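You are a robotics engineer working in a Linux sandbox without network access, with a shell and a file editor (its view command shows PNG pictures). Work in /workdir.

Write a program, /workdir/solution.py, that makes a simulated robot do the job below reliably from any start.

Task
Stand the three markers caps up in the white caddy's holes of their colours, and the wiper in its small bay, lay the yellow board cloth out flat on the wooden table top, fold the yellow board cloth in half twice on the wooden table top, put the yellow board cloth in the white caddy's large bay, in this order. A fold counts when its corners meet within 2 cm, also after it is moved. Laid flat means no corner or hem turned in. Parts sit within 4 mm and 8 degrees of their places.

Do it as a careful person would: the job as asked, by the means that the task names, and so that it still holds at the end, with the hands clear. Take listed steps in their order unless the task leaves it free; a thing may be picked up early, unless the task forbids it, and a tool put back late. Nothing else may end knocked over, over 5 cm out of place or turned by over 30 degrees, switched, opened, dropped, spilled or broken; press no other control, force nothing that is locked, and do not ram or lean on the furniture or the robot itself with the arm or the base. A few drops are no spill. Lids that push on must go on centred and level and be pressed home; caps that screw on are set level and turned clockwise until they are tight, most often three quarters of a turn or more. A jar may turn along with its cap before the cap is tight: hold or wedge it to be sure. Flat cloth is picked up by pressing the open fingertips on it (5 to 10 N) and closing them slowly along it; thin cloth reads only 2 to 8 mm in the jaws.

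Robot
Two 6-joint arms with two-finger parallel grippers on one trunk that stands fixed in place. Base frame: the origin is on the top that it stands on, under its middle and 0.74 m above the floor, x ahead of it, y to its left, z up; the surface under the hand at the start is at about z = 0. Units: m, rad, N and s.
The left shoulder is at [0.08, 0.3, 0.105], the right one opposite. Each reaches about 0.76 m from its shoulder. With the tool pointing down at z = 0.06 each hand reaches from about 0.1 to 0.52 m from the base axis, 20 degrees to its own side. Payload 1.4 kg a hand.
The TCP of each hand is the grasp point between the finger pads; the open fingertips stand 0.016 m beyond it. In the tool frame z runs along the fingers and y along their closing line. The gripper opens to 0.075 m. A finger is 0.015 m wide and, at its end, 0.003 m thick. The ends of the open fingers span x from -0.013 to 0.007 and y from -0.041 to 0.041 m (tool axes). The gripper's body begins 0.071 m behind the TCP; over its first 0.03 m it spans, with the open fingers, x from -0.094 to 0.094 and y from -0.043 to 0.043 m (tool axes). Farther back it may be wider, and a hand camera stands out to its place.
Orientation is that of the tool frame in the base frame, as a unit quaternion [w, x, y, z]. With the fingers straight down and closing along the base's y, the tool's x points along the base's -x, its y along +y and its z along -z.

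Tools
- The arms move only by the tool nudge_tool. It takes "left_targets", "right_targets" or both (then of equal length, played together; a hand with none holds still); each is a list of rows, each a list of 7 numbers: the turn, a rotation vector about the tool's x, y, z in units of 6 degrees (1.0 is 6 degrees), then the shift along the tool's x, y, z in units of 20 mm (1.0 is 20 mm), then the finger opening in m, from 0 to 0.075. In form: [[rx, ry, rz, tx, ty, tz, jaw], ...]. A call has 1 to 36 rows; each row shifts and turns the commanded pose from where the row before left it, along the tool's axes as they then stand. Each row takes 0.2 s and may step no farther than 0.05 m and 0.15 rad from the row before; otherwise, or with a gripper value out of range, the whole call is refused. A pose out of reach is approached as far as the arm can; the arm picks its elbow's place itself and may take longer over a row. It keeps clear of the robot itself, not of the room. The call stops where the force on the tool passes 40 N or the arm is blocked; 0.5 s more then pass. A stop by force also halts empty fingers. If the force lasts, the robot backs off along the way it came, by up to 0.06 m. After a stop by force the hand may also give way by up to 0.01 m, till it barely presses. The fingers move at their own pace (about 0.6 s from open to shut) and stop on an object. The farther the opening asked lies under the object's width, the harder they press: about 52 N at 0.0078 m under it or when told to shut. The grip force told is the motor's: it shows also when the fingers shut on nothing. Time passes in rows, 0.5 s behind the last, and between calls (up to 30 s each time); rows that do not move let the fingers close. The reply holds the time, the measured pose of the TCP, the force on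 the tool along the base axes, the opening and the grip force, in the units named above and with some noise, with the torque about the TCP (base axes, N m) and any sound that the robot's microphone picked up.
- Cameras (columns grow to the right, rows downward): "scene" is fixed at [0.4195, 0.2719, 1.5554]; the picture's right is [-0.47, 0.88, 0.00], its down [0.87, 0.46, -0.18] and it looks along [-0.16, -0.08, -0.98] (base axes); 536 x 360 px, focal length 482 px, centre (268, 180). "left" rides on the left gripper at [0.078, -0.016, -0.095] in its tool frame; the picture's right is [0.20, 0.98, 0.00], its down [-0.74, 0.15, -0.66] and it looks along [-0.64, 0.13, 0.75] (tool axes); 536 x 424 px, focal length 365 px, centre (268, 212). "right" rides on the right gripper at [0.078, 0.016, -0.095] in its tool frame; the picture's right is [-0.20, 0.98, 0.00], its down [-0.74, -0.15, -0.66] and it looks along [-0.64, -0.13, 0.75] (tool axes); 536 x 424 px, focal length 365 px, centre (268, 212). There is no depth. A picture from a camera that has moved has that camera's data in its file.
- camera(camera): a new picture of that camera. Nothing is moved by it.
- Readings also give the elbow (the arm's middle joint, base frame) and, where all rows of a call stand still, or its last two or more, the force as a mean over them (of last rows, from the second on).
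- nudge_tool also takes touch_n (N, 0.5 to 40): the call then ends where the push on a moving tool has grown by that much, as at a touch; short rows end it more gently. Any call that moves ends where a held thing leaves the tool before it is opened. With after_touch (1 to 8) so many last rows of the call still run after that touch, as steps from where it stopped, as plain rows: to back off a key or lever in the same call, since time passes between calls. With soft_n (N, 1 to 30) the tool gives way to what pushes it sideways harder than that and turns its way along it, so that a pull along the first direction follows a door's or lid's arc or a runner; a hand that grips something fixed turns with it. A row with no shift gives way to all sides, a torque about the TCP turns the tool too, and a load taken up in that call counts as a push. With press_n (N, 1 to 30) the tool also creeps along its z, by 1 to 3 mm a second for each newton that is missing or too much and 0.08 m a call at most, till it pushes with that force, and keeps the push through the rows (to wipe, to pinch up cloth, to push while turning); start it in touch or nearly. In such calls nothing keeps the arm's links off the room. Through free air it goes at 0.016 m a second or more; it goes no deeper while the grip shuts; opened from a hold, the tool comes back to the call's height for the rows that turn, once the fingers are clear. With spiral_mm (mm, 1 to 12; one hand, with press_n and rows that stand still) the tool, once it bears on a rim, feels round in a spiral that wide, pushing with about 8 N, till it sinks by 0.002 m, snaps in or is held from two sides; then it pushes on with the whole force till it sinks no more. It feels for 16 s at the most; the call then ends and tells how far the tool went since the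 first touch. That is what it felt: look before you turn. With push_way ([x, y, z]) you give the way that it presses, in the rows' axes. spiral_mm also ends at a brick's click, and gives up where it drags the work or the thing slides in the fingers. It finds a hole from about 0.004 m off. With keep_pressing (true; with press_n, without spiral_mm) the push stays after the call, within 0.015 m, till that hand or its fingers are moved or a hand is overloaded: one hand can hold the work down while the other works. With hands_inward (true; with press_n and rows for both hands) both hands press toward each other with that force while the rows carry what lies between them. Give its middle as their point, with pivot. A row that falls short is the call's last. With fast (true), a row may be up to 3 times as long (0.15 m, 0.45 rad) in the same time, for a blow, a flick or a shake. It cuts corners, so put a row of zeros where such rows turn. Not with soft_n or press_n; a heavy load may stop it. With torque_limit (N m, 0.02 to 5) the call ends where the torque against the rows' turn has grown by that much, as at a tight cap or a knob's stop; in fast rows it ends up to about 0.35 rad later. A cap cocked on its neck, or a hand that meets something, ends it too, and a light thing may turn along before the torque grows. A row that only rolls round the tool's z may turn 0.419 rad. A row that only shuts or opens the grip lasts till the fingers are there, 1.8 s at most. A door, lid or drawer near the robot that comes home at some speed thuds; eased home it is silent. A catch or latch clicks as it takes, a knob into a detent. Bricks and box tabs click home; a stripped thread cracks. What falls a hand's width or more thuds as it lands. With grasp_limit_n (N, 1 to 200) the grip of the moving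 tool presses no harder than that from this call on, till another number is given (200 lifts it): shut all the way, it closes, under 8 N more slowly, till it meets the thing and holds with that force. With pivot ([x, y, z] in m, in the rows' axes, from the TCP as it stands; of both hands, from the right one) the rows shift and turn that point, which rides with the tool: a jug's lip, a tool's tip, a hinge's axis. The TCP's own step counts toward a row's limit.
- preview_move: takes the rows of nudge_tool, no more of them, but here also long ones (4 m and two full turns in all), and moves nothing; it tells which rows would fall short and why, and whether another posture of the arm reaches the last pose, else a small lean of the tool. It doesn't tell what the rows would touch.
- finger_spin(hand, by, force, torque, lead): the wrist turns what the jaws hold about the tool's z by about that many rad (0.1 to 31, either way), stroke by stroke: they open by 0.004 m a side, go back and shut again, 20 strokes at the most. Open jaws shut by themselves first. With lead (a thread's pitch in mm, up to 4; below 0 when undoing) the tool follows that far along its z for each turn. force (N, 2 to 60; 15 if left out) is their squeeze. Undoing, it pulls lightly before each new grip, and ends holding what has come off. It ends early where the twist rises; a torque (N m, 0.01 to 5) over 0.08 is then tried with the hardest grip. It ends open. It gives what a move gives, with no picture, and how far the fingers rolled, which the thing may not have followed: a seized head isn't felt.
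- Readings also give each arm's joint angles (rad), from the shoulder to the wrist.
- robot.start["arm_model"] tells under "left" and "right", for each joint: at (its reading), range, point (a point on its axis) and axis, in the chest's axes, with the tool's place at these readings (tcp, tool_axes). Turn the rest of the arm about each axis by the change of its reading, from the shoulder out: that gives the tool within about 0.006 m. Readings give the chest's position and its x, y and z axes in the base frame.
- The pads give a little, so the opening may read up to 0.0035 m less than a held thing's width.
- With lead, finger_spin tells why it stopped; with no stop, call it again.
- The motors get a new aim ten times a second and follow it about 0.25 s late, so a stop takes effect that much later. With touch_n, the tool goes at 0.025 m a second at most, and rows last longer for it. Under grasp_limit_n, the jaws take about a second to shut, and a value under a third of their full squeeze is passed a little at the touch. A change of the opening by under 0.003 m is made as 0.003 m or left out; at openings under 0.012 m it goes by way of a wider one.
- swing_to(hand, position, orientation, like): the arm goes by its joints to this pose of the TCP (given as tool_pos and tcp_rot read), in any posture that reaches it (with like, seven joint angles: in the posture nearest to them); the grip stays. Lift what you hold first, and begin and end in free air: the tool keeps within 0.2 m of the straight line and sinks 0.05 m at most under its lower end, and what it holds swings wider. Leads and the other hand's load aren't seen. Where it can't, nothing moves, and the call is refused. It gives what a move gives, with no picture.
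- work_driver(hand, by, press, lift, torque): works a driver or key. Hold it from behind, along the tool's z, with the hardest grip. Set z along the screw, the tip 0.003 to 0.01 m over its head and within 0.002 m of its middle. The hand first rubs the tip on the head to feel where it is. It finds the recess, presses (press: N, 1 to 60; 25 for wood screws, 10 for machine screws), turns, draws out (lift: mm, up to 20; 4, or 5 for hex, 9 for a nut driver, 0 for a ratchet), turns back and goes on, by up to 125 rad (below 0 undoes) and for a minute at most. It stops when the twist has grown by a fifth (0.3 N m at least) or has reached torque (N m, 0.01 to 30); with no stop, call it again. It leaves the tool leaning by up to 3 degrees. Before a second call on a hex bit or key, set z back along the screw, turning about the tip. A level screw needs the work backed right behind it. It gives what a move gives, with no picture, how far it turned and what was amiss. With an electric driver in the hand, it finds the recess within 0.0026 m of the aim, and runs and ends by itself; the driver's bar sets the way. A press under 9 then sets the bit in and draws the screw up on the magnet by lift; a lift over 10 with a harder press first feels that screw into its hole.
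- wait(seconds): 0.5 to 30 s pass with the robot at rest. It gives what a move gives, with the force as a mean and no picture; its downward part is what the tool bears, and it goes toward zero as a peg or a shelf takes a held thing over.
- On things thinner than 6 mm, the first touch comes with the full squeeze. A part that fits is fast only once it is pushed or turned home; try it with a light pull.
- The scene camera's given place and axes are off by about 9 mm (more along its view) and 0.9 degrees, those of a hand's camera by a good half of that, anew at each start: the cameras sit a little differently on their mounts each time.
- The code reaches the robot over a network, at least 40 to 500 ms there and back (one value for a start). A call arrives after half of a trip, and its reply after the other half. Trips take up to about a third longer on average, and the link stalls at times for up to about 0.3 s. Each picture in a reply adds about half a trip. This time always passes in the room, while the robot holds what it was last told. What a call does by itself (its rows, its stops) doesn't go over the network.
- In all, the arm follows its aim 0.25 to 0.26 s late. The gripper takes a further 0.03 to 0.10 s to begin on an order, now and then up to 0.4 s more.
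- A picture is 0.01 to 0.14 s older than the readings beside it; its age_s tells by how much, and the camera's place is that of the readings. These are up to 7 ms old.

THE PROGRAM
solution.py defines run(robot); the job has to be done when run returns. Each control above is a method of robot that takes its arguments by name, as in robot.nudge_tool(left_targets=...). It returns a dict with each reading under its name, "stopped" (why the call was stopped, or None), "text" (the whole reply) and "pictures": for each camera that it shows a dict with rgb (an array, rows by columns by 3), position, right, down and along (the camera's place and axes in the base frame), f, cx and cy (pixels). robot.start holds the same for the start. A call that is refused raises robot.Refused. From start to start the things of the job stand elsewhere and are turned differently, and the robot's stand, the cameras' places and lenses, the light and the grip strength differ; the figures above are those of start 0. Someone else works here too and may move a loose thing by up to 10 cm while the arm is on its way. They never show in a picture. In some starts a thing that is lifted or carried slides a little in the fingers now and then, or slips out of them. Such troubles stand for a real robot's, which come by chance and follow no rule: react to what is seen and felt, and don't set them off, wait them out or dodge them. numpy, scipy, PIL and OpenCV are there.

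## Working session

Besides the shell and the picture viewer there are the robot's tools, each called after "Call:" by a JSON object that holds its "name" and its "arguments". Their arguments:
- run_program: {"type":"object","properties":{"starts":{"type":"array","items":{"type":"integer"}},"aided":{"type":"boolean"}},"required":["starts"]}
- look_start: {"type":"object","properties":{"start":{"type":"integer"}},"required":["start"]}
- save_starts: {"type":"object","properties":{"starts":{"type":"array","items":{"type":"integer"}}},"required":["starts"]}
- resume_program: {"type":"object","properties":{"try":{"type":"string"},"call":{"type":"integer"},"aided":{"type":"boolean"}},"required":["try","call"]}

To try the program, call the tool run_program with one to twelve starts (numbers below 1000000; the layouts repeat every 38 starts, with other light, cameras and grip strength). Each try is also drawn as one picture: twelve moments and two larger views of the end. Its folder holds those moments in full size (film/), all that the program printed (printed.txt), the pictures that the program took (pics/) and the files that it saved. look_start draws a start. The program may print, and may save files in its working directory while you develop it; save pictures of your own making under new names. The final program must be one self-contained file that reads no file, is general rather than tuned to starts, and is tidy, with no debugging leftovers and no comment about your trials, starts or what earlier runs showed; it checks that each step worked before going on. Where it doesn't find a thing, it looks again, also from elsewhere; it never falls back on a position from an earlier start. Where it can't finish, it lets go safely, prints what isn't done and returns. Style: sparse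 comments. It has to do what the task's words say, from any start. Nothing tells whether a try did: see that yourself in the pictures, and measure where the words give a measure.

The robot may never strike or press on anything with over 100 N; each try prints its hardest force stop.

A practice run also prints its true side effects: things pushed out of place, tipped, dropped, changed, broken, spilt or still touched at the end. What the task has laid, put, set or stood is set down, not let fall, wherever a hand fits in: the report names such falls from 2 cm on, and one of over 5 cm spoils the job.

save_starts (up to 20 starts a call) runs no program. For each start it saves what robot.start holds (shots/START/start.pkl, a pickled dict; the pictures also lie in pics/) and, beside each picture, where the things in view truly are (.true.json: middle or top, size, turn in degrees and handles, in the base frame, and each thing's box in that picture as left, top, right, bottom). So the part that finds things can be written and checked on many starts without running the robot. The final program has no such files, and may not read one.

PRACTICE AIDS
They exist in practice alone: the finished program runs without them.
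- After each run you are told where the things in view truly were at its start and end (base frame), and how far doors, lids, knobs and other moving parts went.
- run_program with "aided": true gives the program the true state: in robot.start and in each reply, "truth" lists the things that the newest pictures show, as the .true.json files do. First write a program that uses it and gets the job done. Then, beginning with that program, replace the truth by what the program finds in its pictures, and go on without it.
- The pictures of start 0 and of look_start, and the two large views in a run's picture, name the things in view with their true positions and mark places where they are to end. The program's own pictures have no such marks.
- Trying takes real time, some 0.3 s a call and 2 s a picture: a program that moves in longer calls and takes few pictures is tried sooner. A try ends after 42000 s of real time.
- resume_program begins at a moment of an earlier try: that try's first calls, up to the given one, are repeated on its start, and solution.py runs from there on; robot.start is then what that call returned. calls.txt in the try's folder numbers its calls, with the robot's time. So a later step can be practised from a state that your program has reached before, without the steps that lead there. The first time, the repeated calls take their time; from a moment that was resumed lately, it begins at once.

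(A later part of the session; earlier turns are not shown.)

```bash
cd /workdir; ls; wc -l dev/src/*.py; cat dev/build.sh
```

```text
__pycache__
dev
pics
runs
shots
solution.py
start0
view
  219 dev/src/a_base.py
  170 dev/src/b_motion.py
  230 dev/src/c_vision.py
  232 dev/src/d_things.py
   67 dev/src/e_calibration.py
  105 dev/src/f_bench.py
  255 dev/src/g_parts.py
  103 dev/src/h_outline.py
  265 dev/src/i_hands.py
  186 dev/src/j_cloth.py
   20 dev/src/k_main.py
 1852 total
#!/bin/bash
cd /workdir
cat dev/src/*.py > dev/lib.py
if [ -n "$1" ]; then cat dev/lib.py "${@/#/dev/}" > solution.py; else cp dev/lib.py solution.py; fi
python3 -m py_compile solution.py
```

```bash
cd /workdir; cat dev/src/a_base.py dev/src/b_motion.py
```

```text
"""Tidies markers, a wiper and a board cloth into a caddy with a two-armed robot."""
from contextlib import suppress
from copy import copy
from functools import partial
from itertools import product

import cv2
import numpy as np
from scipy import ndimage
from scipy.optimize import least_squares
from scipy.spatial.transform import Rotation

UP = np.array([0.0, 0.0, 1.0])
DOWN = np.diag([-1.0, 1.0, -1.0])
JOINTS = [0, 1, 3, 4, 5, 6]
JAW_OPEN = 0.075
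TIP = 0.016
rad = np.radians


class Failed(Exception):
    """A step could not be done."""


class Setback(Failed):
    """Something went amiss that another try may mend."""


def rot(vector):
    return cv2.Rodrigues(np.array(vector, float))[0]


def rotvec(matrix):
    return Rotation.from_matrix(matrix).as_rotvec()


def nearest_rotation(matrix):
    u, _, v = np.linalg.svd(matrix)
    return u @ v


def unit(vector):
    return np.asarray(vector, float) / (np.linalg.norm(vector) + 1e-12)


def distance(a, b):
    return float(np.linalg.norm(np.subtract(a, b)))


def wrap(angle, period=2 * np.pi):
    return (angle + period / 2) % period - period / 2


def bearing(vector):
    return float(np.arctan2(vector[1], vector[0]))


def heading(angle):
    return np.array([np.cos(angle), np.sin(angle), 0.0])


def at_height(point, z):
    return np.array([point[0], point[1], z], float)


def frame(position, axes):
    pose = np.eye(4)
    pose[:3, :3], pose[:3, 3] = axes, position
    return pose


def flat_frame(x, y, yaw, z=0.0):
    return frame([x, y, z], rot(yaw * UP))


def twist(vector):
    return frame(vector[3:6], rot(vector[:3]))


def inverse(pose):
    return frame(-pose[:3, :3].T @ pose[:3, 3], pose[:3, :3].T)


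def apply(pose, points):
    return np.asarray(points, float) @ pose[:3, :3].T + pose[:3, 3]


def shifted(pose, shift):
    return frame(pose[:3, 3] + shift, pose[:3, :3])


def blend(a, b, share):
    turn = rotvec(a[:3, :3].T @ b[:3, :3])
    return frame(a[:3, 3] + share * (b[:3, 3] - a[:3, 3]), a[:3, :3] @ rot(share * turn))


def pointing(position, yaw, lean=0.0):
    """Tool pose with the fingers down, leaning forward along yaw; the jaws close across yaw."""
    return frame(position, rot(yaw * UP) @ rot([0, -lean, 0]) @ DOWN)


class Camera:
    def __init__(self, pose, picture):
        self.pose, self.f = pose, picture["f"]
        self.centre = np.array([picture["cx"], picture["cy"]]) - 0.5
        self.position = pose[:3, 3]

    def project(self, points):
        local = (np.asarray(points, float) - self.position) @ self.pose[:3, :3]
        return local[..., :2] / np.maximum(local[..., 2:], 1e-3) * self.f + self.centre

    def on_plane(self, pixels, z):
        flat = (np.asarray(pixels, float) - self.centre) / self.f
        rays = np.concatenate([flat, np.ones_like(flat[..., :1])], -1) @ self.pose[:3, :3].T
        return self.position + rays * (z - self.position[2]) / np.minimum(rays[..., 2:], -1e-3)


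def given_pose(picture):
    axes = np.array([picture["right"], picture["down"], picture["along"]]).T
    return frame(picture["position"], nearest_rotation(axes))


class Arm:
    """Kinematics of one arm. Its offsets (six of the joints, three of the base) and its camera mount get calibrated."""

    def __init__(self, side, start):
        model, chest = start["arm_model"][side], np.array(start["chest position"])
        self.side = side
        self.at = np.array(model["at"])[JOINTS]
        self.limits = np.array(model["range"])[JOINTS]
        self.points = np.array(model["point"])[JOINTS] + chest
        self.axes = np.array([unit(a) for a in np.array(model["axis"])[JOINTS]])
        self.home = frame(model["tcp"] + chest, nearest_rotation(np.array(model["tool_axes"]).T))
        self.base = at_height(self.points[0], 0.0)
        self.offsets = np.zeros(9)
        self.jaw = start[side + "_width"]
        self.load = np.zeros((0, 3))
        self.read(start)
        self.given_mount = inverse(self.read_pose) @ given_pose(start["pictures"][side])
        self.mount = self.given_mount

    def read(self, reply):
        w, x, y, z = reply[self.side + "_tcp_rot"]
        self.read_pose = frame(reply[self.side + "_tool_pos"], Rotation.from_quat([x, y, z, w]).as_matrix())
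        self.joints = np.array(reply[self.side + "_joint angles"])[JOINTS]
        self.width = reply[self.side + "_width"]

    def links(self, joints, offsets):
        pose, points, axes = frame(offsets[6:], np.eye(3)), [], []
        for point, axis, angle in zip(self.points, self.axes, joints + offsets[:6] - self.at):
            points.append(apply(pose, point))
            axes.append(pose[:3, :3] @ axis)
            turn = rot(axis * angle)
            pose = pose @ frame(point - turn @ point, turn)
        return pose @ self.home, np.array(points), np.array(axes)

    def forward(self, joints):
        """The tool's pose as it is read at these joint readings."""
        return self.links(joints, np.zeros(9))[0]

    def true_pose(self, joints):
        return self.links(joints, self.offsets)[0]

    def skeleton(self, joints):
        """Points along the links, the hand and its camera."""
        pose, points, _ = self.links(joints, self.offsets)
        bends = np.r_[points, apply(pose, [[0, 0, -0.1], [0.1, 0, -0.11], [0, 0, -0.09], [0, 0, -0.02]])]
        return np.concatenate([np.linspace(a, b, int(distance(a, b) / 0.025) + 2) for a, b in zip(bends, bends[1:])])

    def correction(self, joints, offsets=None):
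        return self.links(joints, self.offsets if offsets is None else offsets)[0] @ inverse(self.forward(joints))

    @property
    def pose(self):
        return self.correction(self.joints) @ self.read_pose

    @property
    def position(self):
        return self.pose[:3, 3]

    def solve(self, goal, seed=None, margin=0.02):
        """Joint readings that put the true tool at the goal, or None."""
        if seed is None:
            toward = bearing(goal[:3, 3] - self.base) * self.axes[0, 2]
            seed = [toward, 0.5, 1.4, 1.2, 1.57, 0.0]
        joints, sizes = np.array(seed, float), [np.inf] * 4
        for _ in range(40):
            pose, points, axes = self.links(joints, self.offsets)
            error = np.r_[goal[:3, 3] - pose[:3, 3], 0.3 * rotvec(goal[:3, :3] @ pose[:3, :3].T)]
            sizes.append(np.linalg.norm(error))
            if sizes[-1] < 1e-4:
                return joints
            if sizes[-1] > 0.9 * sizes[-5]:
                break
            jacobian = np.c_[np.cross(axes, pose[:3, 3] - points), 0.3 * axes].T
            step = np.linalg.solve(jacobian.T @ jacobian + 2e-5 * np.eye(6), jacobian.T @ error)
            step *= min(1.0, 0.5 / np.abs(step).max())
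            joints = np.clip(joints + step, self.limits[:, 0] + margin, self.limits[:, 1] - margin)
        return None

    def within_reach(self, goal, seed=None, margin=0.05):
        """The goal, leaning away from the arm's base (or back) by as little as it takes to reach it."""
        across = np.cross(unit(at_height(goal[:3, 3], 0.0) - self.base), UP)
        for lean in rad([0, 4, 8, 12, 16, 20, -8, 25, 30, -16, 36, 42, 50, 60, 70]):
            pose = frame(goal[:3, 3], rot(across * lean) @ goal[:3, :3])
            if self.solve(pose, seed, margin) is not None:
                return pose
        raise Setback(f"the {self.side} hand cannot reach {np.round(goal[:3, 3], 2)}")

    def trace(self, poses, joints):
        """Joint readings along straight lines through the poses."""
        route, count = [], 4 if len(poses) < 5 else 1
        for a, b in zip(poses, poses[1:]):
            for k in range(count):
                joints = self.solve(blend(a, b, (k + 1) / count), joints, margin=-0.03)
                if joints is None:
                    raise Setback(f"the {self.side} hand cannot reach {np.round(b[:3, 3], 2)}")
                route.append(joints)
        return route


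CLUTTER_TOP, ARM_GAP = 0.095, 0.125
PARK = {"left": rad(45), "right": rad(5)}
HAND_POINTS = np.array([(x, y * side, z) for side in (-1, 1) for x, y, z in (
    (0, 0.04, TIP), (-0.094, 0.043, -0.071), (0.1, 0.043, -0.071), (0.11, 0.03, -0.11), (-0.04, 0.04, -0.18))])


def as_rows(poses, jaws):
    steps = [inverse(a) @ b for a, b in zip(poses, poses[1:])]
    return [np.r_[rotvec(step[:3, :3]) / rad(6), step[:3, 3] / 0.02, min(jaw, JAW_OPEN)].tolist() for step, jaw in zip(steps, jaws)]


class Body:
    """Moves the arms through true poses and keeps their readings."""

    def __init__(self, robot):
        self.robot = robot
        self.left, self.right = Arm("left", robot.start), Arm("right", robot.start)
        self.reply = robot.start
        self.posts = []

    def call(self, tool, **arguments):
        reply = getattr(self.robot, tool)(**arguments)
        if "clock" in reply:
            self.reply = reply
            self.left.read(reply)
            self.right.read(reply)
        return reply

    def play(self, paths, openings=None, **options):
        """Runs paths of read poses, one row a pose. Returns why it stopped early, or None."""
        rows = {}
        for arm, path in paths.items():
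            jaws = [arm.jaw] * len(path) if openings is None else arm.jaw * np.array(openings)
            rows[arm.side + "_targets"], arm.jaw = as_rows([arm.read_pose] + path, jaws), jaws[-1]
        for first in range(0, len(next(iter(rows.values()))), 36):
            stopped = self.call("nudge_tool", **{k: v[first:first + 36] for k, v in rows.items()}, **options)["stopped"]
            if stopped:
                return stopped
        return None

    def follow(self, routes, speed, spin=0.66, **options):
        """Runs equally long lists of joint readings together, in rows that start and end softly."""
        curves = {arm: [arm.read_pose] + [arm.forward(joints) for joints in route] for arm, route in routes.items()}
        cost = np.max([[max(distance(a[:3, 3], b[:3, 3]) / speed, np.linalg.norm(rotvec(a[:3, :3].T @ b[:3, :3])) / spin, 1e-6)
                        for a, b in zip(curve, curve[1:])] for curve in curves.values()], 0)
        times = np.r_[0, np.cumsum(cost)]
        count = int(np.ceil(times[-1] / 0.2))
        weights = np.ones(count + 1 if count > 1 else 1)
        weights[[0, -1]] = 0.5
        marks = np.interp(np.cumsum(weights) / weights.sum() * times[-1], times, np.arange(len(times)))
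        indices = np.minimum(marks.astype(int), len(cost) - 1)
        stopped = self.play({arm: [blend(curve[i], curve[i + 1], m - i) for i, m in zip(indices, marks)]
                             for arm, curve in curves.items()}, **options)
        if not stopped and max(distance(arm.read_pose[:3, 3], curve[-1][:3, 3]) for arm, curve in curves.items()) > 0.035:
            return "the arm fell short"
        return stopped

    def glide(self, routes, speed=0.15, **options):
        """Straight lines through the true poses of each arm's route."""
        return self.follow({arm: arm.trace([arm.pose] + route, arm.joints) for arm, route in routes.items()}, speed, **options)

    def go(self, arm, *route, speed=0.15, **options):
        return self.glide({arm: list(route)}, speed, **options)

    def allows(self, arm, route):
        """Whether the hand can follow the route, with room to spare toward its base."""
        route = [shifted(pose, 0.008 * unit(arm.base - at_height(pose[:3, 3], 0))) for pose in route]
        try:
            poses = [arm.forward(joints) for joints in arm.trace([arm.pose] + route, arm.joints)]
        except Setback:
            return False
        rows = as_rows([arm.read_pose] + poses, [arm.jaw] * len(poses))
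        return "short" not in self.robot.preview_move(**{arm.side + "_targets": rows})["text"]

    def miss(self, arm, goal):
        """How far, seen from above, the load or else the TCP is from where the goal would have it."""
        points = arm.load if len(arm.load) else np.zeros((1, 3))
        return np.linalg.norm((apply(arm.pose, points) - apply(goal, points))[:, :2], axis=1).max()

    def settle(self, arm, goal, tolerance=0.001, tries=4):
        """Friction holds each joint back, but by the same amount whenever it comes from the same side."""
        route = arm.trace([arm.pose, goal, shifted(goal, -0.01 * UP)], arm.joints)
        joints, side = route[3], np.sign(route[-1] - route[3])
        if np.abs(joints - arm.joints).max() > 0.06:
            self.follow({arm: route[:3] + [joints - 0.02 * side]}, 0.1)
        for _ in range(tries):
            self.play({arm: [arm.forward(joints - back * side) for back in (0.018, 0.018, 0.011, 0.005, 0)]})
            if self.miss(arm, goal) < tolerance and abs(arm.position[2] - goal[2, 3]) < 0.003:
                break

    def grip(self, jaws, rows=1, **options):
        for arm, jaw in jaws.items():
            arm.jaw = jaw
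        return self.play({arm: [arm.read_pose] * rows for arm in jaws}, **options)

    def gap(self, left, right):
        """The distance between the arms at these joint readings."""
        return np.linalg.norm(self.left.skeleton(left)[:, None] - self.right.skeleton(right), axis=2).min()

    def headroom(self, arm, joints):
        """How far the hand and its load are above whatever may stand on the table."""
        points = apply(arm.true_pose(joints), np.r_[HAND_POINTS, arm.load])
        tops = np.full(len(points), CLUTTER_TOP)
        for post in self.posts:
            tops = np.maximum(tops, post[2] + np.minimum(0.015, 0.15 - 1.4 * np.linalg.norm(points[:, :2] - post[:2], axis=1)))
        return float((points[:, 2] - tops).min())

    def rise(self, arm, joints):
        """Joint readings on the way straight up from these ones until the hand is clear."""
        route, start = [joints], arm.true_pose(joints)
        for height in np.arange(0.015, 0.2, 0.015):
            if self.headroom(arm, route[-1]) > 0:
                break
            pose = arm.within_reach(shifted(start, UP * height), route[-1], margin=0.0)
            route.append(arm.solve(pose, route[-1], margin=0.0))
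        return route

    def passage(self, arm, start, goal):
        """Joint readings that lead up from the start, over everything and down to the goal."""
        up, down = self.rise(arm, start), self.rise(arm, goal)[::-1]
        shares = np.linspace(0, 1, 21)[1:-1, None]
        for hump in np.arange(0, 0.8, 0.05):
            over = up[-1] + shares * (down[0] - up[-1]) - hump * np.sin(np.pi * shares) * np.eye(6)[1]
            if min(self.headroom(arm, joints) for joints in over) > -0.005:
                break
        return up[1:] + list(over) + down

    def rehearse(self, legs):
        """The routes for these goals in turn, and how near they bring the arms to each other."""
        now, plan, gaps = {arm: arm.joints for arm in (self.left, self.right)}, [], []
        for leg in legs:
            routes = {arm: self.passage(arm, now[arm], goal) for arm, goal in leg.items()}
            longest = max(map(len, routes.values()))
            plan.append({arm: route + route[-1:] * (longest - len(route)) for arm, route in routes.items()})
            for k in range(longest):
                now.update({arm: route[k] for arm, route in plan[-1].items()})
                gaps.append(self.gap(*now.values()))
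        return min(gaps), plan

    def parking(self, arm):
        return arm.solve(pointing(arm.base + 0.2 * heading(PARK[arm.side]) + 0.14 * UP, PARK[arm.side], 0.2))

    def travel(self, goals, speed=0.22):
        """Takes each arm to a pose or to joint readings, from free air to free air. An empty hand gives way."""
        goals = {arm: goal if np.ndim(goal) == 1 else arm.solve(goal) for arm, goal in goals.items()}
        if any(goal is None for goal in goals.values()):
            raise Setback("a place is out of reach")
        singly = [{arm: goal} for arm, goal in goals.items()]
        orders = [[goals]] + [singly, singly[::-1]] * (len(goals) > 1)
        orders += [[{arm: self.parking(arm)}] + sorted(singly, key=lambda leg: arm in leg)
                   for arm in (self.right, self.left) if arm.jaw > 0 and list(goals) != [arm]]
        for _ in range(3):
            plans = []
            for legs in orders:
                plans.append(self.rehearse(legs))
                if plans[-1][0] > min(ARM_GAP, self.gap(self.left.joints, self.right.joints) - 0.005):
                    break
            stopped = None
            for routes in max(plans, key=lambda plan: plan[0])[1]:
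                stopped = stopped or self.follow(routes, speed)
            if not stopped:
                return
        raise Setback(f"an arm was stopped on its way: {stopped}")

    def park(self, *arms):
        for arm in arms:
            arm.jaw = JAW_OPEN
        self.travel({arm: self.parking(arm) for arm in arms})
```

```bash
cd /workdir; cat dev/src/c_vision.py dev/src/f_bench.py dev/src/h_outline.py
```

```text
WOOD = np.array([0.17, 0.0, -0.31])
COLOURS = ("red", "green", "blue")
FINGERTIP = np.array([0.0055, 0.0016, 0.0165])
FINGER_FACES = (
    [(0.006, 0, 0.017), (0.006, 0.0035, 0.017), (0.006, 0.0075, -0.01), (0.005, 0.026, -0.047), (0.008, 0.027, -0.085),
     (0.008, 0, -0.085)],
    [(0.006, 0, 0.017), (-0.006, 0, 0.015), (-0.0215, 0, -0.002), (-0.043, 0, -0.038), (-0.045, 0, -0.07),
     (0.008, 0, -0.085)])


def sample(image, pixels, outside=0.0):
    flat = np.ascontiguousarray(pixels, np.float32).reshape(-1, pixels.shape[-2], 2)
    values = cv2.remap(image, flat, None, cv2.INTER_LINEAR, borderValue=(outside,) * 4)
    return values.reshape(pixels.shape[:-1] + image.shape[2:])


def finger_points(points, width, sign):
    return (np.array(points, float) + [0, width / 2, 0]) * [1, sign, 1]


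class View:
    """A picture, the pose that it was taken from, and its colours relative to white."""

    def __init__(self, picture, arm=None, cast=None):
        self.picture, self.arm = picture, arm
        self.grey = cv2.GaussianBlur(picture["rgb"].astype(np.float32), (0, 0), 0.6)
        self.log = np.log(self.grey + 4) - np.float32(0 if cast is None else cast)
        self.clear = np.ones(self.grey.shape[:2], np.float32)
        self.measured = given_pose(picture) if arm is None else None
        if arm is not None:
            self.joints, self.width = arm.joints, arm.width
            self.read_pose = given_pose(picture) @ inverse(arm.given_mount)
            self.mask_fingers()

    def mask_fingers(self):
        fingers = np.zeros(self.clear.shape, np.uint8)
        for sign in (-1, 1):
            for face in FINGER_FACES:
                outline = self.tool_camera.project(finger_points(face, self.width, sign))
                cv2.fillPoly(fingers, [np.round(outline).astype(np.int32)], 1)
        fingers[int(self.tool_camera.project([0.022, 0.0, -0.071])[1]):] = 1
        self.clear = np.float32(1 - cv2.dilate(fingers, np.ones((7, 7), np.uint8)))

    def hide(self, points, radius):
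        """Marks as out of sight what lies behind balls around these points."""
        camera = self.camera
        for point in points:
            depth = (point - camera.position) @ camera.pose[:3, 2]
            if depth > radius + 0.005:
                cv2.circle(self.clear, np.round(camera.project(point)).astype(int).tolist(), int(radius * camera.f / depth), 0, -1)

    def without(self, colour):
        """This view with all that has the colour marked as out of sight."""
        view = copy(self)
        view.clear = self.clear * (cv2.dilate(self.likeness(colour), np.ones((9, 9), np.uint8)) < 0.5)
        return view

    @property
    def tool_camera(self):
        return Camera(self.arm.mount, self.picture)

    @property
    def camera(self):
        if self.measured is not None:
            return Camera(self.measured, self.picture)
        return Camera(self.arm.correction(self.joints) @ self.read_pose @ self.arm.mount, self.picture)

    def likeness(self, colour):
        """From 0 to 1 for each pixel; 0.5 is the colour's border."""
        a, b = self.log[..., 0] - self.log[..., 1], self.log[..., 2] - self.log[..., 1]
        margin = {
            "red": lambda: np.minimum(a + 0.7 * b, a - b) - 0.3,
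            "green": lambda: -a - np.maximum(b, 0) * 1.5 - 0.22,
            "blue": lambda: b - np.maximum(a, 0) - 0.25,
            "orange": lambda: np.minimum(a - 0.37, -b - 0.25),
            "yellow": lambda: -b - 1.2 * np.maximum(np.abs(a - 0.14) - 0.08, 0) - 0.55,
            "wood": lambda: 0.17 - np.hypot(a - WOOD[0], b - WOOD[2]),
            "white": lambda: 0.16 - np.hypot(a, b),
        }[colour]()
        return np.float32(np.clip(0.5 + 2.5 * margin, 0, 1))

    def blobs(self, colour, z, smallest, largest):
        """Outlines, on the plane at height z, of the patches of a colour with an area in this range."""
        mask = np.uint8(self.likeness(colour) * self.clear > 0.5)
        mask = cv2.morphologyEx(mask, cv2.MORPH_CLOSE, np.ones((3, 3), np.uint8))
        camera, found = self.camera, []
        for contour in cv2.findContours(mask, cv2.RETR_EXTERNAL, cv2.CHAIN_APPROX_NONE)[0]:
            if len(contour) >= 6:
                blob = Blob(contour[:, 0], camera, z)
                blob.cut = bool(sample(self.clear, blob.pixels[:, None] + [[2, 0], [-2, 0], [0, 2], [0, -2]]).min() < 0.5)
                if smallest < blob.area < largest:
                    found.append(blob)
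        return found


def find_fingertip(brightness, expected):
    """The pixel of the dark finger's tip near the expected one, or None."""
    x, y = np.round(expected).astype(int)
    if y < 50 or not 50 < x < brightness.shape[1] - 50:
        return None
    window = cv2.resize(brightness[y - 50:y + 70, x - 50:x + 50], None, fx=4, fy=4)
    dark, light = np.percentile(window, 3), np.median(window[:60])
    labels = ndimage.label(window < 0.6 * dark + 0.4 * light)[0]
    if light < 1.6 * dark or not labels[-1].any():
        return None
    rows, columns = np.nonzero(labels == np.bincount(labels[-1])[1:].argmax() + 1)
    top = columns[rows < rows.min() + 12]
    if rows.min() < 8 or np.ptp(top) > 56 or np.ptp(columns[rows < rows.min() + 60]) > 110:
        return None
    return np.array([(top.mean() + 0.5) / 4 + x - 50.5, rows.min() / 4 + y - 50.5])


class Blob:
    def __init__(self, pixels, camera, z):
        self.pixels, self.cut = pixels, False
        self.outline = camera.on_plane(pixels, z)
        moments = cv2.moments(np.float32(self.outline[:, :2] * 1000))
        total = max(moments["m00"], 1e-6)
        self.area = total * 1e-6
        self.centre = np.array([moments["m10"] / total / 1000, moments["m01"] / total / 1000, z])
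        self.axis = 0.5 * np.arctan2(2 * moments["mu11"], moments["mu20"] - moments["mu02"])


class Plan:
    """A grid on the table, for top views."""

    def __init__(self, x_range, y_range, step):
        self.step, self.origin = step, np.array([x_range[0], y_range[0]])
        self.x, self.y = np.meshgrid(np.arange(*x_range, step), np.arange(*y_range, step))

    def draw(self, view, image, z=0.0, outside=0.0):
        return sample(image, view.camera.project(np.stack([self.x, self.y, np.full_like(self.x, z)], -1)), outside)

    def to_table(self, cells):
        return np.asarray(cells, float) * self.step + self.origin

    def to_cells(self, points):
        return (np.asarray(points, float)[..., :2] - self.origin) / self.step


def colour_cast(views):
    """What light and camera add to the log colours, taken from the table's wood."""
    plan = Plan((0.1, 0.45), (-0.1, 0.55), 0.005)
    logs = np.concatenate([plan.draw(v, np.log(v.grey + 4))[plan.draw(v, v.clear) > 0.99] for v in views])
    chroma = logs - logs[:, 1:2]
    typical = np.median(chroma, 0)
    for _ in range(5):
        typical = np.median(chroma[np.linalg.norm(chroma - typical, axis=1) < 0.15], 0)
    return typical - WOOD


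def match_edges(view, image, camera, points, tangents, reach):
    """For each model point in sight, the strongest edge within reach pixels along its normal."""
    pixels = camera.project(points)
    along = camera.project(points + 1e-3 * tangents) - pixels
    along /= np.linalg.norm(along, axis=1, keepdims=True) + 1e-9
    normals = along[:, ::-1] * [-1, 1]
    steps = np.arange(-reach - 1, reach + 1.01, 0.5)
    lines = pixels[:, None] + normals[:, None] * steps[None, :, None]
    profiles = sum(sample(image, lines + k * along[:, None]) for k in (-2, 0, 2)).reshape(*lines.shape[:2], -1) / 3
    slope = np.linalg.norm(profiles[:, 2:] - profiles[:, :-2], axis=2)
    left, middle, right = slope[:, :-2], slope[:, 1:-1], slope[:, 2:]
    steps = steps[2:-2]
    usable = sample(view.clear, lines) > 0.99
    score = middle * np.exp(-0.5 * (steps / reach) ** 2) * (middle >= left) * (middle > right)
    score *= usable[:, :-4] & usable[:, 4:]
    best = np.arange(len(points)), score.argmax(1)
    offset = steps[best[1]] + 0.25 * (left - right)[best] / np.minimum((left - 2 * middle + right)[best], -1e-6)
    in_sight = usable[:, len(steps) // 2 + 2]
    good = in_sight & (score[best] > 0.035)
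    return good, pixels + normals * offset[:, None], normals, int(in_sight.sum())


class Fit:
    """A thing's pose fitted to edges in pictures. spread is how far its six freedoms (turns, then shifts,
    in the axes of pivot) may be from the guess; model(eye) gives the edges that are seen from eye."""

    def __init__(self, sights, model, guess, spread, stages, pivot=None):
        pivot = guess if pivot is None else pivot
        spread, rest = np.array(spread, float), inverse(pivot) @ guess
        state = np.zeros(6)
        self.pose, self.share, self.count, self.covariance = guess, 0.0, 0, np.diag(spread ** 2)
        for colour, reach in stages:
            matches, total = [], 0
            for view, camera in sights:
                points, tangents = model(apply(inverse(self.pose), camera.position))
                image = view.log if colour is None else view.likeness(colour)
                good, pixels, normals, seen = match_edges(view, image, camera, apply(self.pose, points),
                                                          tangents @ self.pose[:3, :3].T, reach)
                matches.append((camera, points[good], pixels[good], normals[good]))
                total += seen
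            if sum(len(m[1]) for m in matches) < 10:
                self.share, self.count = 0.0, 0
                return

            def misses(x):
                pose = pivot @ twist(x * spread) @ rest
                return np.concatenate([((c.project(apply(pose, p)) - u) * n).sum(1) for c, p, u, n in matches])

            scale = reach / 4
            for _ in range(5):
                miss = misses(state)
                weight = 1 / (1 + (miss / scale) ** 2) / (2 * scale) ** 2
                jacobian = np.array([misses(state + 1e-3 * e) - miss for e in np.eye(6)]).T / 1e-3
                normal = jacobian.T * weight @ jacobian + np.eye(6)
                state = state - np.linalg.solve(normal, jacobian.T * weight @ miss + state)
            self.pose = pivot @ twist(state * spread) @ rest
            self.count = int((np.abs(misses(state)) < 0.9).sum())
            self.share = self.count / max(total, 1)
            self.covariance = np.linalg.inv(normal) * np.outer(spread, spread)


def segments(pairs, spacing):
    points, tangents = [], []
    for a, b in np.array(pairs, float):
        count = max(2, int(distance(a, b) / spacing))
        points.append(a + (b - a) * (np.arange(count)[:, None] + 1) / (count + 1))
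        tangents.append(np.tile(unit(b - a), (count, 1)))
    return np.concatenate(points), np.concatenate(tangents)


def arc(centre, radius, first, second, angles):
    cos, sin = np.cos(angles)[:, None], np.sin(angles)[:, None]
    return centre + radius * (cos * first + sin * second), cos * second - sin * first


def joined(parts):
    return tuple(np.concatenate(column) for column in zip(*parts))


# Joint readings from which each hand's camera sees the caddy; the first joint counts from the caddy's bearing.
CADDY_POSTURES = {
    "left": [[0.73, -0.28, 2.33, 0.67, 2.73, -1.47], [0.47, 0.12, 1.74, 1.36, 2.15, -0.2], [-0.19, 0.3, 1.36, 1.33, 1.48, -1.36],
             [-0.17, 0.5, 1.17, 1.39, 1.71, 0.68], [-0.88, 0.28, 1.67, 1.16, 0.63, 0.23], [-0.83, -0.28, 1.95, 0.83, 1.03, 1.76]],
    "right": [[-0.06, 0.61, 0.97, 0.6, 2.06, -1.83], [-0.27, 0.55, 1.16, 0.51, 1.42, -1.84], [-0.25, 0.5, 1.45, -0.07, 1.54, -1.91],
              [-0.34, 0.85, 1.15, -0.04, 0.47, 1.53]]}


class Bench:
    """Finds the things on the table."""

    def __init__(self, robot):
        self.body = Body(robot)
        self.left, self.right = self.body.left, self.body.right
        self.casts, self.views = {}, []
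        self.caddy, self.hole_colours = None, None

    def look(self, arm=None):
        name = "scene" if arm is None else arm.side
        picture = self.body.call("camera", camera=name)["pictures"][name]
        if name not in self.casts:
            self.casts[name] = colour_cast([View(picture, arm)])
        view = View(picture, arm, self.casts[name])
        self.views = [view] + self.views[:9]
        return view

    def look_over(self, arm, point, yaw=None, back=0.04):
        yaw = bearing(point - arm.base) if yaw is None else yaw
        out = at_height(point, 0) - back * heading(yaw) - arm.base
        place = arm.base + unit(out) * max(np.linalg.norm(out), 0.13) + 0.125 * UP
        self.body.travel({arm: arm.within_reach(pointing(place, yaw))})
        return self.look(arm)

    def search(self, name, spot, colours):
        """What spot finds in the newest views or in new ones of the whole table. Patches of its colours are looked at first."""
        arm, views, visited = self.left, list(self.views), [UP]
        places = [arm.base + reach * heading(rad(angle))
                  for reach, angles in ((0.3, (-15, 20, 55, -50, 85)), (0.18, (70, 10, -50)), (0.4, (-55, -25, 5, 35, 65))) for angle in angles]
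        for _ in range(24):
            for view in views:
                found = spot(view)
                if found is not None:
                    return found
            clues = [blob.centre for view in views for colour in colours for blob in view.blobs(colour, 0.012, 2.5e-4, 6e-3)]
            places = [clue for clue in clues if 0.12 < distance(clue, arm.base) < 0.5 and clue[1] > 0 and not self.is_placed(clue)] + places
            places = [place for place in places if min(distance(place, other) for other in visited) > 0.035]
            if not places:
                break
            visited.append(places[0])
            arm.jaw = JAW_OPEN
            views = [self.look_over(arm, places[0], back=0.075), self.look()]
        raise Failed(f"the {name} was not found")

    def is_placed(self, point):
        return self.caddy is not None and on_holes(self.caddy, point)

    def survey(self):
        """Finds the caddy and calibrates both arms on it."""
        for _ in range(3):
            self.body.park(self.right)
            self.views = []
            first = self.look_over(self.left, self.left.base + 0.3 * heading(rad(-35)))
            self.look()
            rough, self.hole_colours = self.search("caddy", rough_caddy, ["green"])
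            calibration = Calibration([self.left, self.right], rough)
            views = self.circle_caddy(calibration, first)
            views += self.circle_caddy(calibration, self.look_over(self.right, self.right.base + 0.42 * heading(rad(65))))
            self.body.park(self.right)
            calibration.solve()
            calibration.sightings, calibration.rings = [], []
            for view in views:
                calibration.add_edges(view)
            if np.sum(calibration.solve() < 2.5) >= len(views) - 1:
                self.caddy = calibration.caddy
                return
        raise Failed("the caddy could not be measured")

    def circle_caddy(self, calibration, first):
        arm, views = first.arm, []
        calibration.add_fingers(first)
        calibration.solve()
        for posture in CADDY_POSTURES[arm.side]:
            self.body.travel({arm: posture + np.eye(6)[0] * bearing(calibration.caddy[:3, 3] - arm.base) * arm.axes[0, 2]})
            views.append(self.look(arm))
            calibration.add_fingers(views[-1])
            calibration.add_rings(views[-1], self.hole_colours)
            calibration.solve()
            calibration.add_edges(views[-1], search=len(views) < 3)
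        return views

    def caddy_in(self, view):
        """The caddy's pose as this view sees it, or None."""
        view = view.without("orange").without("yellow")
        fit = fit_caddy(view, self.caddy, spread=CALIBRATED)
        if fit.share < 0.55:
            guess = caddy_at_rings(view, self.caddy, self.hole_colours)
            others = [fit_caddy(view, guess, spread=CALIBRATED), fit_caddy(view, guess, search=True)]
            fit = max(zip([fit] + others, (0.05, 0.05, -0.1)), key=lambda pair: pair[0].share + pair[1])[0]
        if fit.share < 0.42 or fit.count < 30:
            return None
        if distance(fit.pose[:3, 3], self.caddy[:3, 3]) > 0.008:
            self.caddy = flat_frame(*fit.pose[:2, 3], bearing(fit.pose[:3, 0]))
        return fit.pose


CLOTH_SIDE = 0.295
TABLE = Plan((-0.05, 0.65), (-0.3, 0.9), 0.002)


def top_view(views, colours, z):
    """How like the colours each cell of the table is, and how far off the nearest camera that saw it was."""
    total, weights = 0, 1e-9
    for view in views:
        eye = view.camera.position
        weight = (TABLE.draw(view, view.clear, z) > 0.99) / ((TABLE.x - eye[0]) ** 2 + (TABLE.y - eye[1]) ** 2 + eye[2] ** 2) ** 4
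        total = total + weight * TABLE.draw(view, np.max([view.likeness(colour) for colour in colours], 0), z)
        weights = weights + weight
    return total / weights, np.float32(weights ** -0.125)


class Corner:
    """A corner of the cloth's outline: its tip, the ways along its edges and into it, and its angle."""

    def __init__(self, tip, first, second):
        self.tip, self.edges, self.inward = tip, (first, second), unit(first + second)
        self.angle = float(np.arccos(np.clip(first @ second, -1, 1)))


class Outline:
    """The cloth's outline on the table, pieced together from views."""

    def __init__(self, views, z=0.002):
        yellow, ranges = top_view(views, ["yellow"], z)
        mask = cv2.morphologyEx(np.uint8(yellow > 0.5), cv2.MORPH_OPEN, np.ones((2, 2), np.uint8))
        contours = cv2.findContours(cv2.morphologyEx(mask, cv2.MORPH_CLOSE, np.ones((7, 7), np.uint8)),
                                    cv2.RETR_EXTERNAL, cv2.CHAIN_APPROX_NONE)[0]
        cells = max(contours, key=cv2.contourArea)[:, 0] if contours else np.zeros((1, 2), np.int32)
        self.share = cv2.contourArea(cells) * (TABLE.step / CLOTH_SIDE) ** 2
        self.found = self.share > 0.015
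        cells = ndimage.gaussian_filter1d(cells.astype(float), 1.0, axis=0, mode="wrap")
        closed = np.r_[cells, cells[:1]]
        lengths = np.r_[0, np.cumsum(np.linalg.norm(np.diff(closed, axis=0), axis=1))]
        cells = np.stack([np.interp(np.arange(0, lengths[-1] + 1e-6, 1.0), lengths, column) for column in closed.T], 1)
        self.points = np.c_[TABLE.to_table(cells), np.zeros(len(cells))]
        self.ranges = sample(cv2.dilate(ranges, np.ones((5, 5), np.uint8)), cells, 10.0)
        self.seen = self.ranges < 2

    def corner(self, index, reach=0.04):
        steps = np.arange(3, int(reach / TABLE.step))
        edges = []
        for sign in (-1, 1):
            points = self.points[(index + sign * steps) % len(self.points)]
            way = np.linalg.svd(points - points.mean(0), full_matrices=False)[2][0]
            edges.append(way * np.sign(way @ (points[-1] - points[0])))
        return Corner(self.points[index], *edges)

    def tip(self, way, near=None, radius=0.04):
        """The corner that reaches farthest this way, or None if that is not in sight or not near."""
        gaps = np.zeros(len(self.points)) if near is None else np.linalg.norm(self.points[:, :2] - near[:2], axis=1)
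        index = int(np.argmax(self.points @ way - 10 * (gaps > radius)))
        if self.found and gaps[index] < radius - 0.005 and self.seen[np.arange(index - 4, index + 5) % len(gaps)].all():
            return self.corner(index)
        return None

    def edge(self, near, inward, radius=0.025):
        """Where the outline crosses the line that runs inward through this point, or None."""
        offsets = self.points[self.seen] - at_height(near, 0)
        along = offsets[(np.abs(offsets @ np.cross(UP, inward)) < 0.012) & (np.abs(offsets @ inward) < radius)] @ inward
        return at_height(near, 0) + inward * np.median(along) if self.found and len(along) > 2 else None

    def quad(self, ahead):
        """The four outermost corners, for sides that run about along and across this way."""
        angle = rad(cv2.minAreaRect(np.float32(self.points[:, :2] * 1000))[2])
        ahead = heading(bearing(ahead) + wrap(angle - bearing(ahead), np.pi / 2))
        return Quad(self, [int(np.argmax(self.points @ (x * ahead + y * np.cross(UP, ahead))))
                           for x, y in ((-1, 1), (-1, -1), (1, -1), (1, 1))])


def cloth_middle(view):
    outline = Outline([view])
    return outline.points.mean(0) if outline.share > 0.06 else None


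class Quad:
    """Corners: near left, near right, far right, far left. Side k runs from corner k to the next one."""

    def __init__(self, outline, indices):
        self.share, self.corners = outline.share, outline.points[indices]
        self.middle = self.corners.mean(0)
        sides = np.roll(self.corners, -1, 0) - self.corners
        self.lengths = np.linalg.norm(sides, axis=1)
        self.along = sides / (self.lengths[:, None] + 1e-9)
        self.inward = np.cross(UP, self.along)
        self.ahead = unit(self.inward[0] - self.inward[2])
        self.skews = np.abs(np.arcsin((self.along * np.roll(self.along, 1, 0)).sum(1).clip(-1, 1)))
        depths = np.abs(((outline.points[:, None] - self.corners) * self.inward).sum(2))
        self.dents = np.array([depths[depths.argmin(1) == k, k].max(initial=0) for k in range(4)])

    def on_side(self, k, inset):
        """The point of side k that is this far from its first corner or, below zero, from its second one."""
        return self.corners[(k + (inset < 0)) % 4] + self.along[k] * inset

    def measures(self, depth, width, slack, dent):
        """Whether it is a rectangle of this size."""
        return (np.abs(self.lengths - [width, depth, width, depth]).max() < slack and self.dents.max() < dent
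                and self.skews.max() < rad(10))
```

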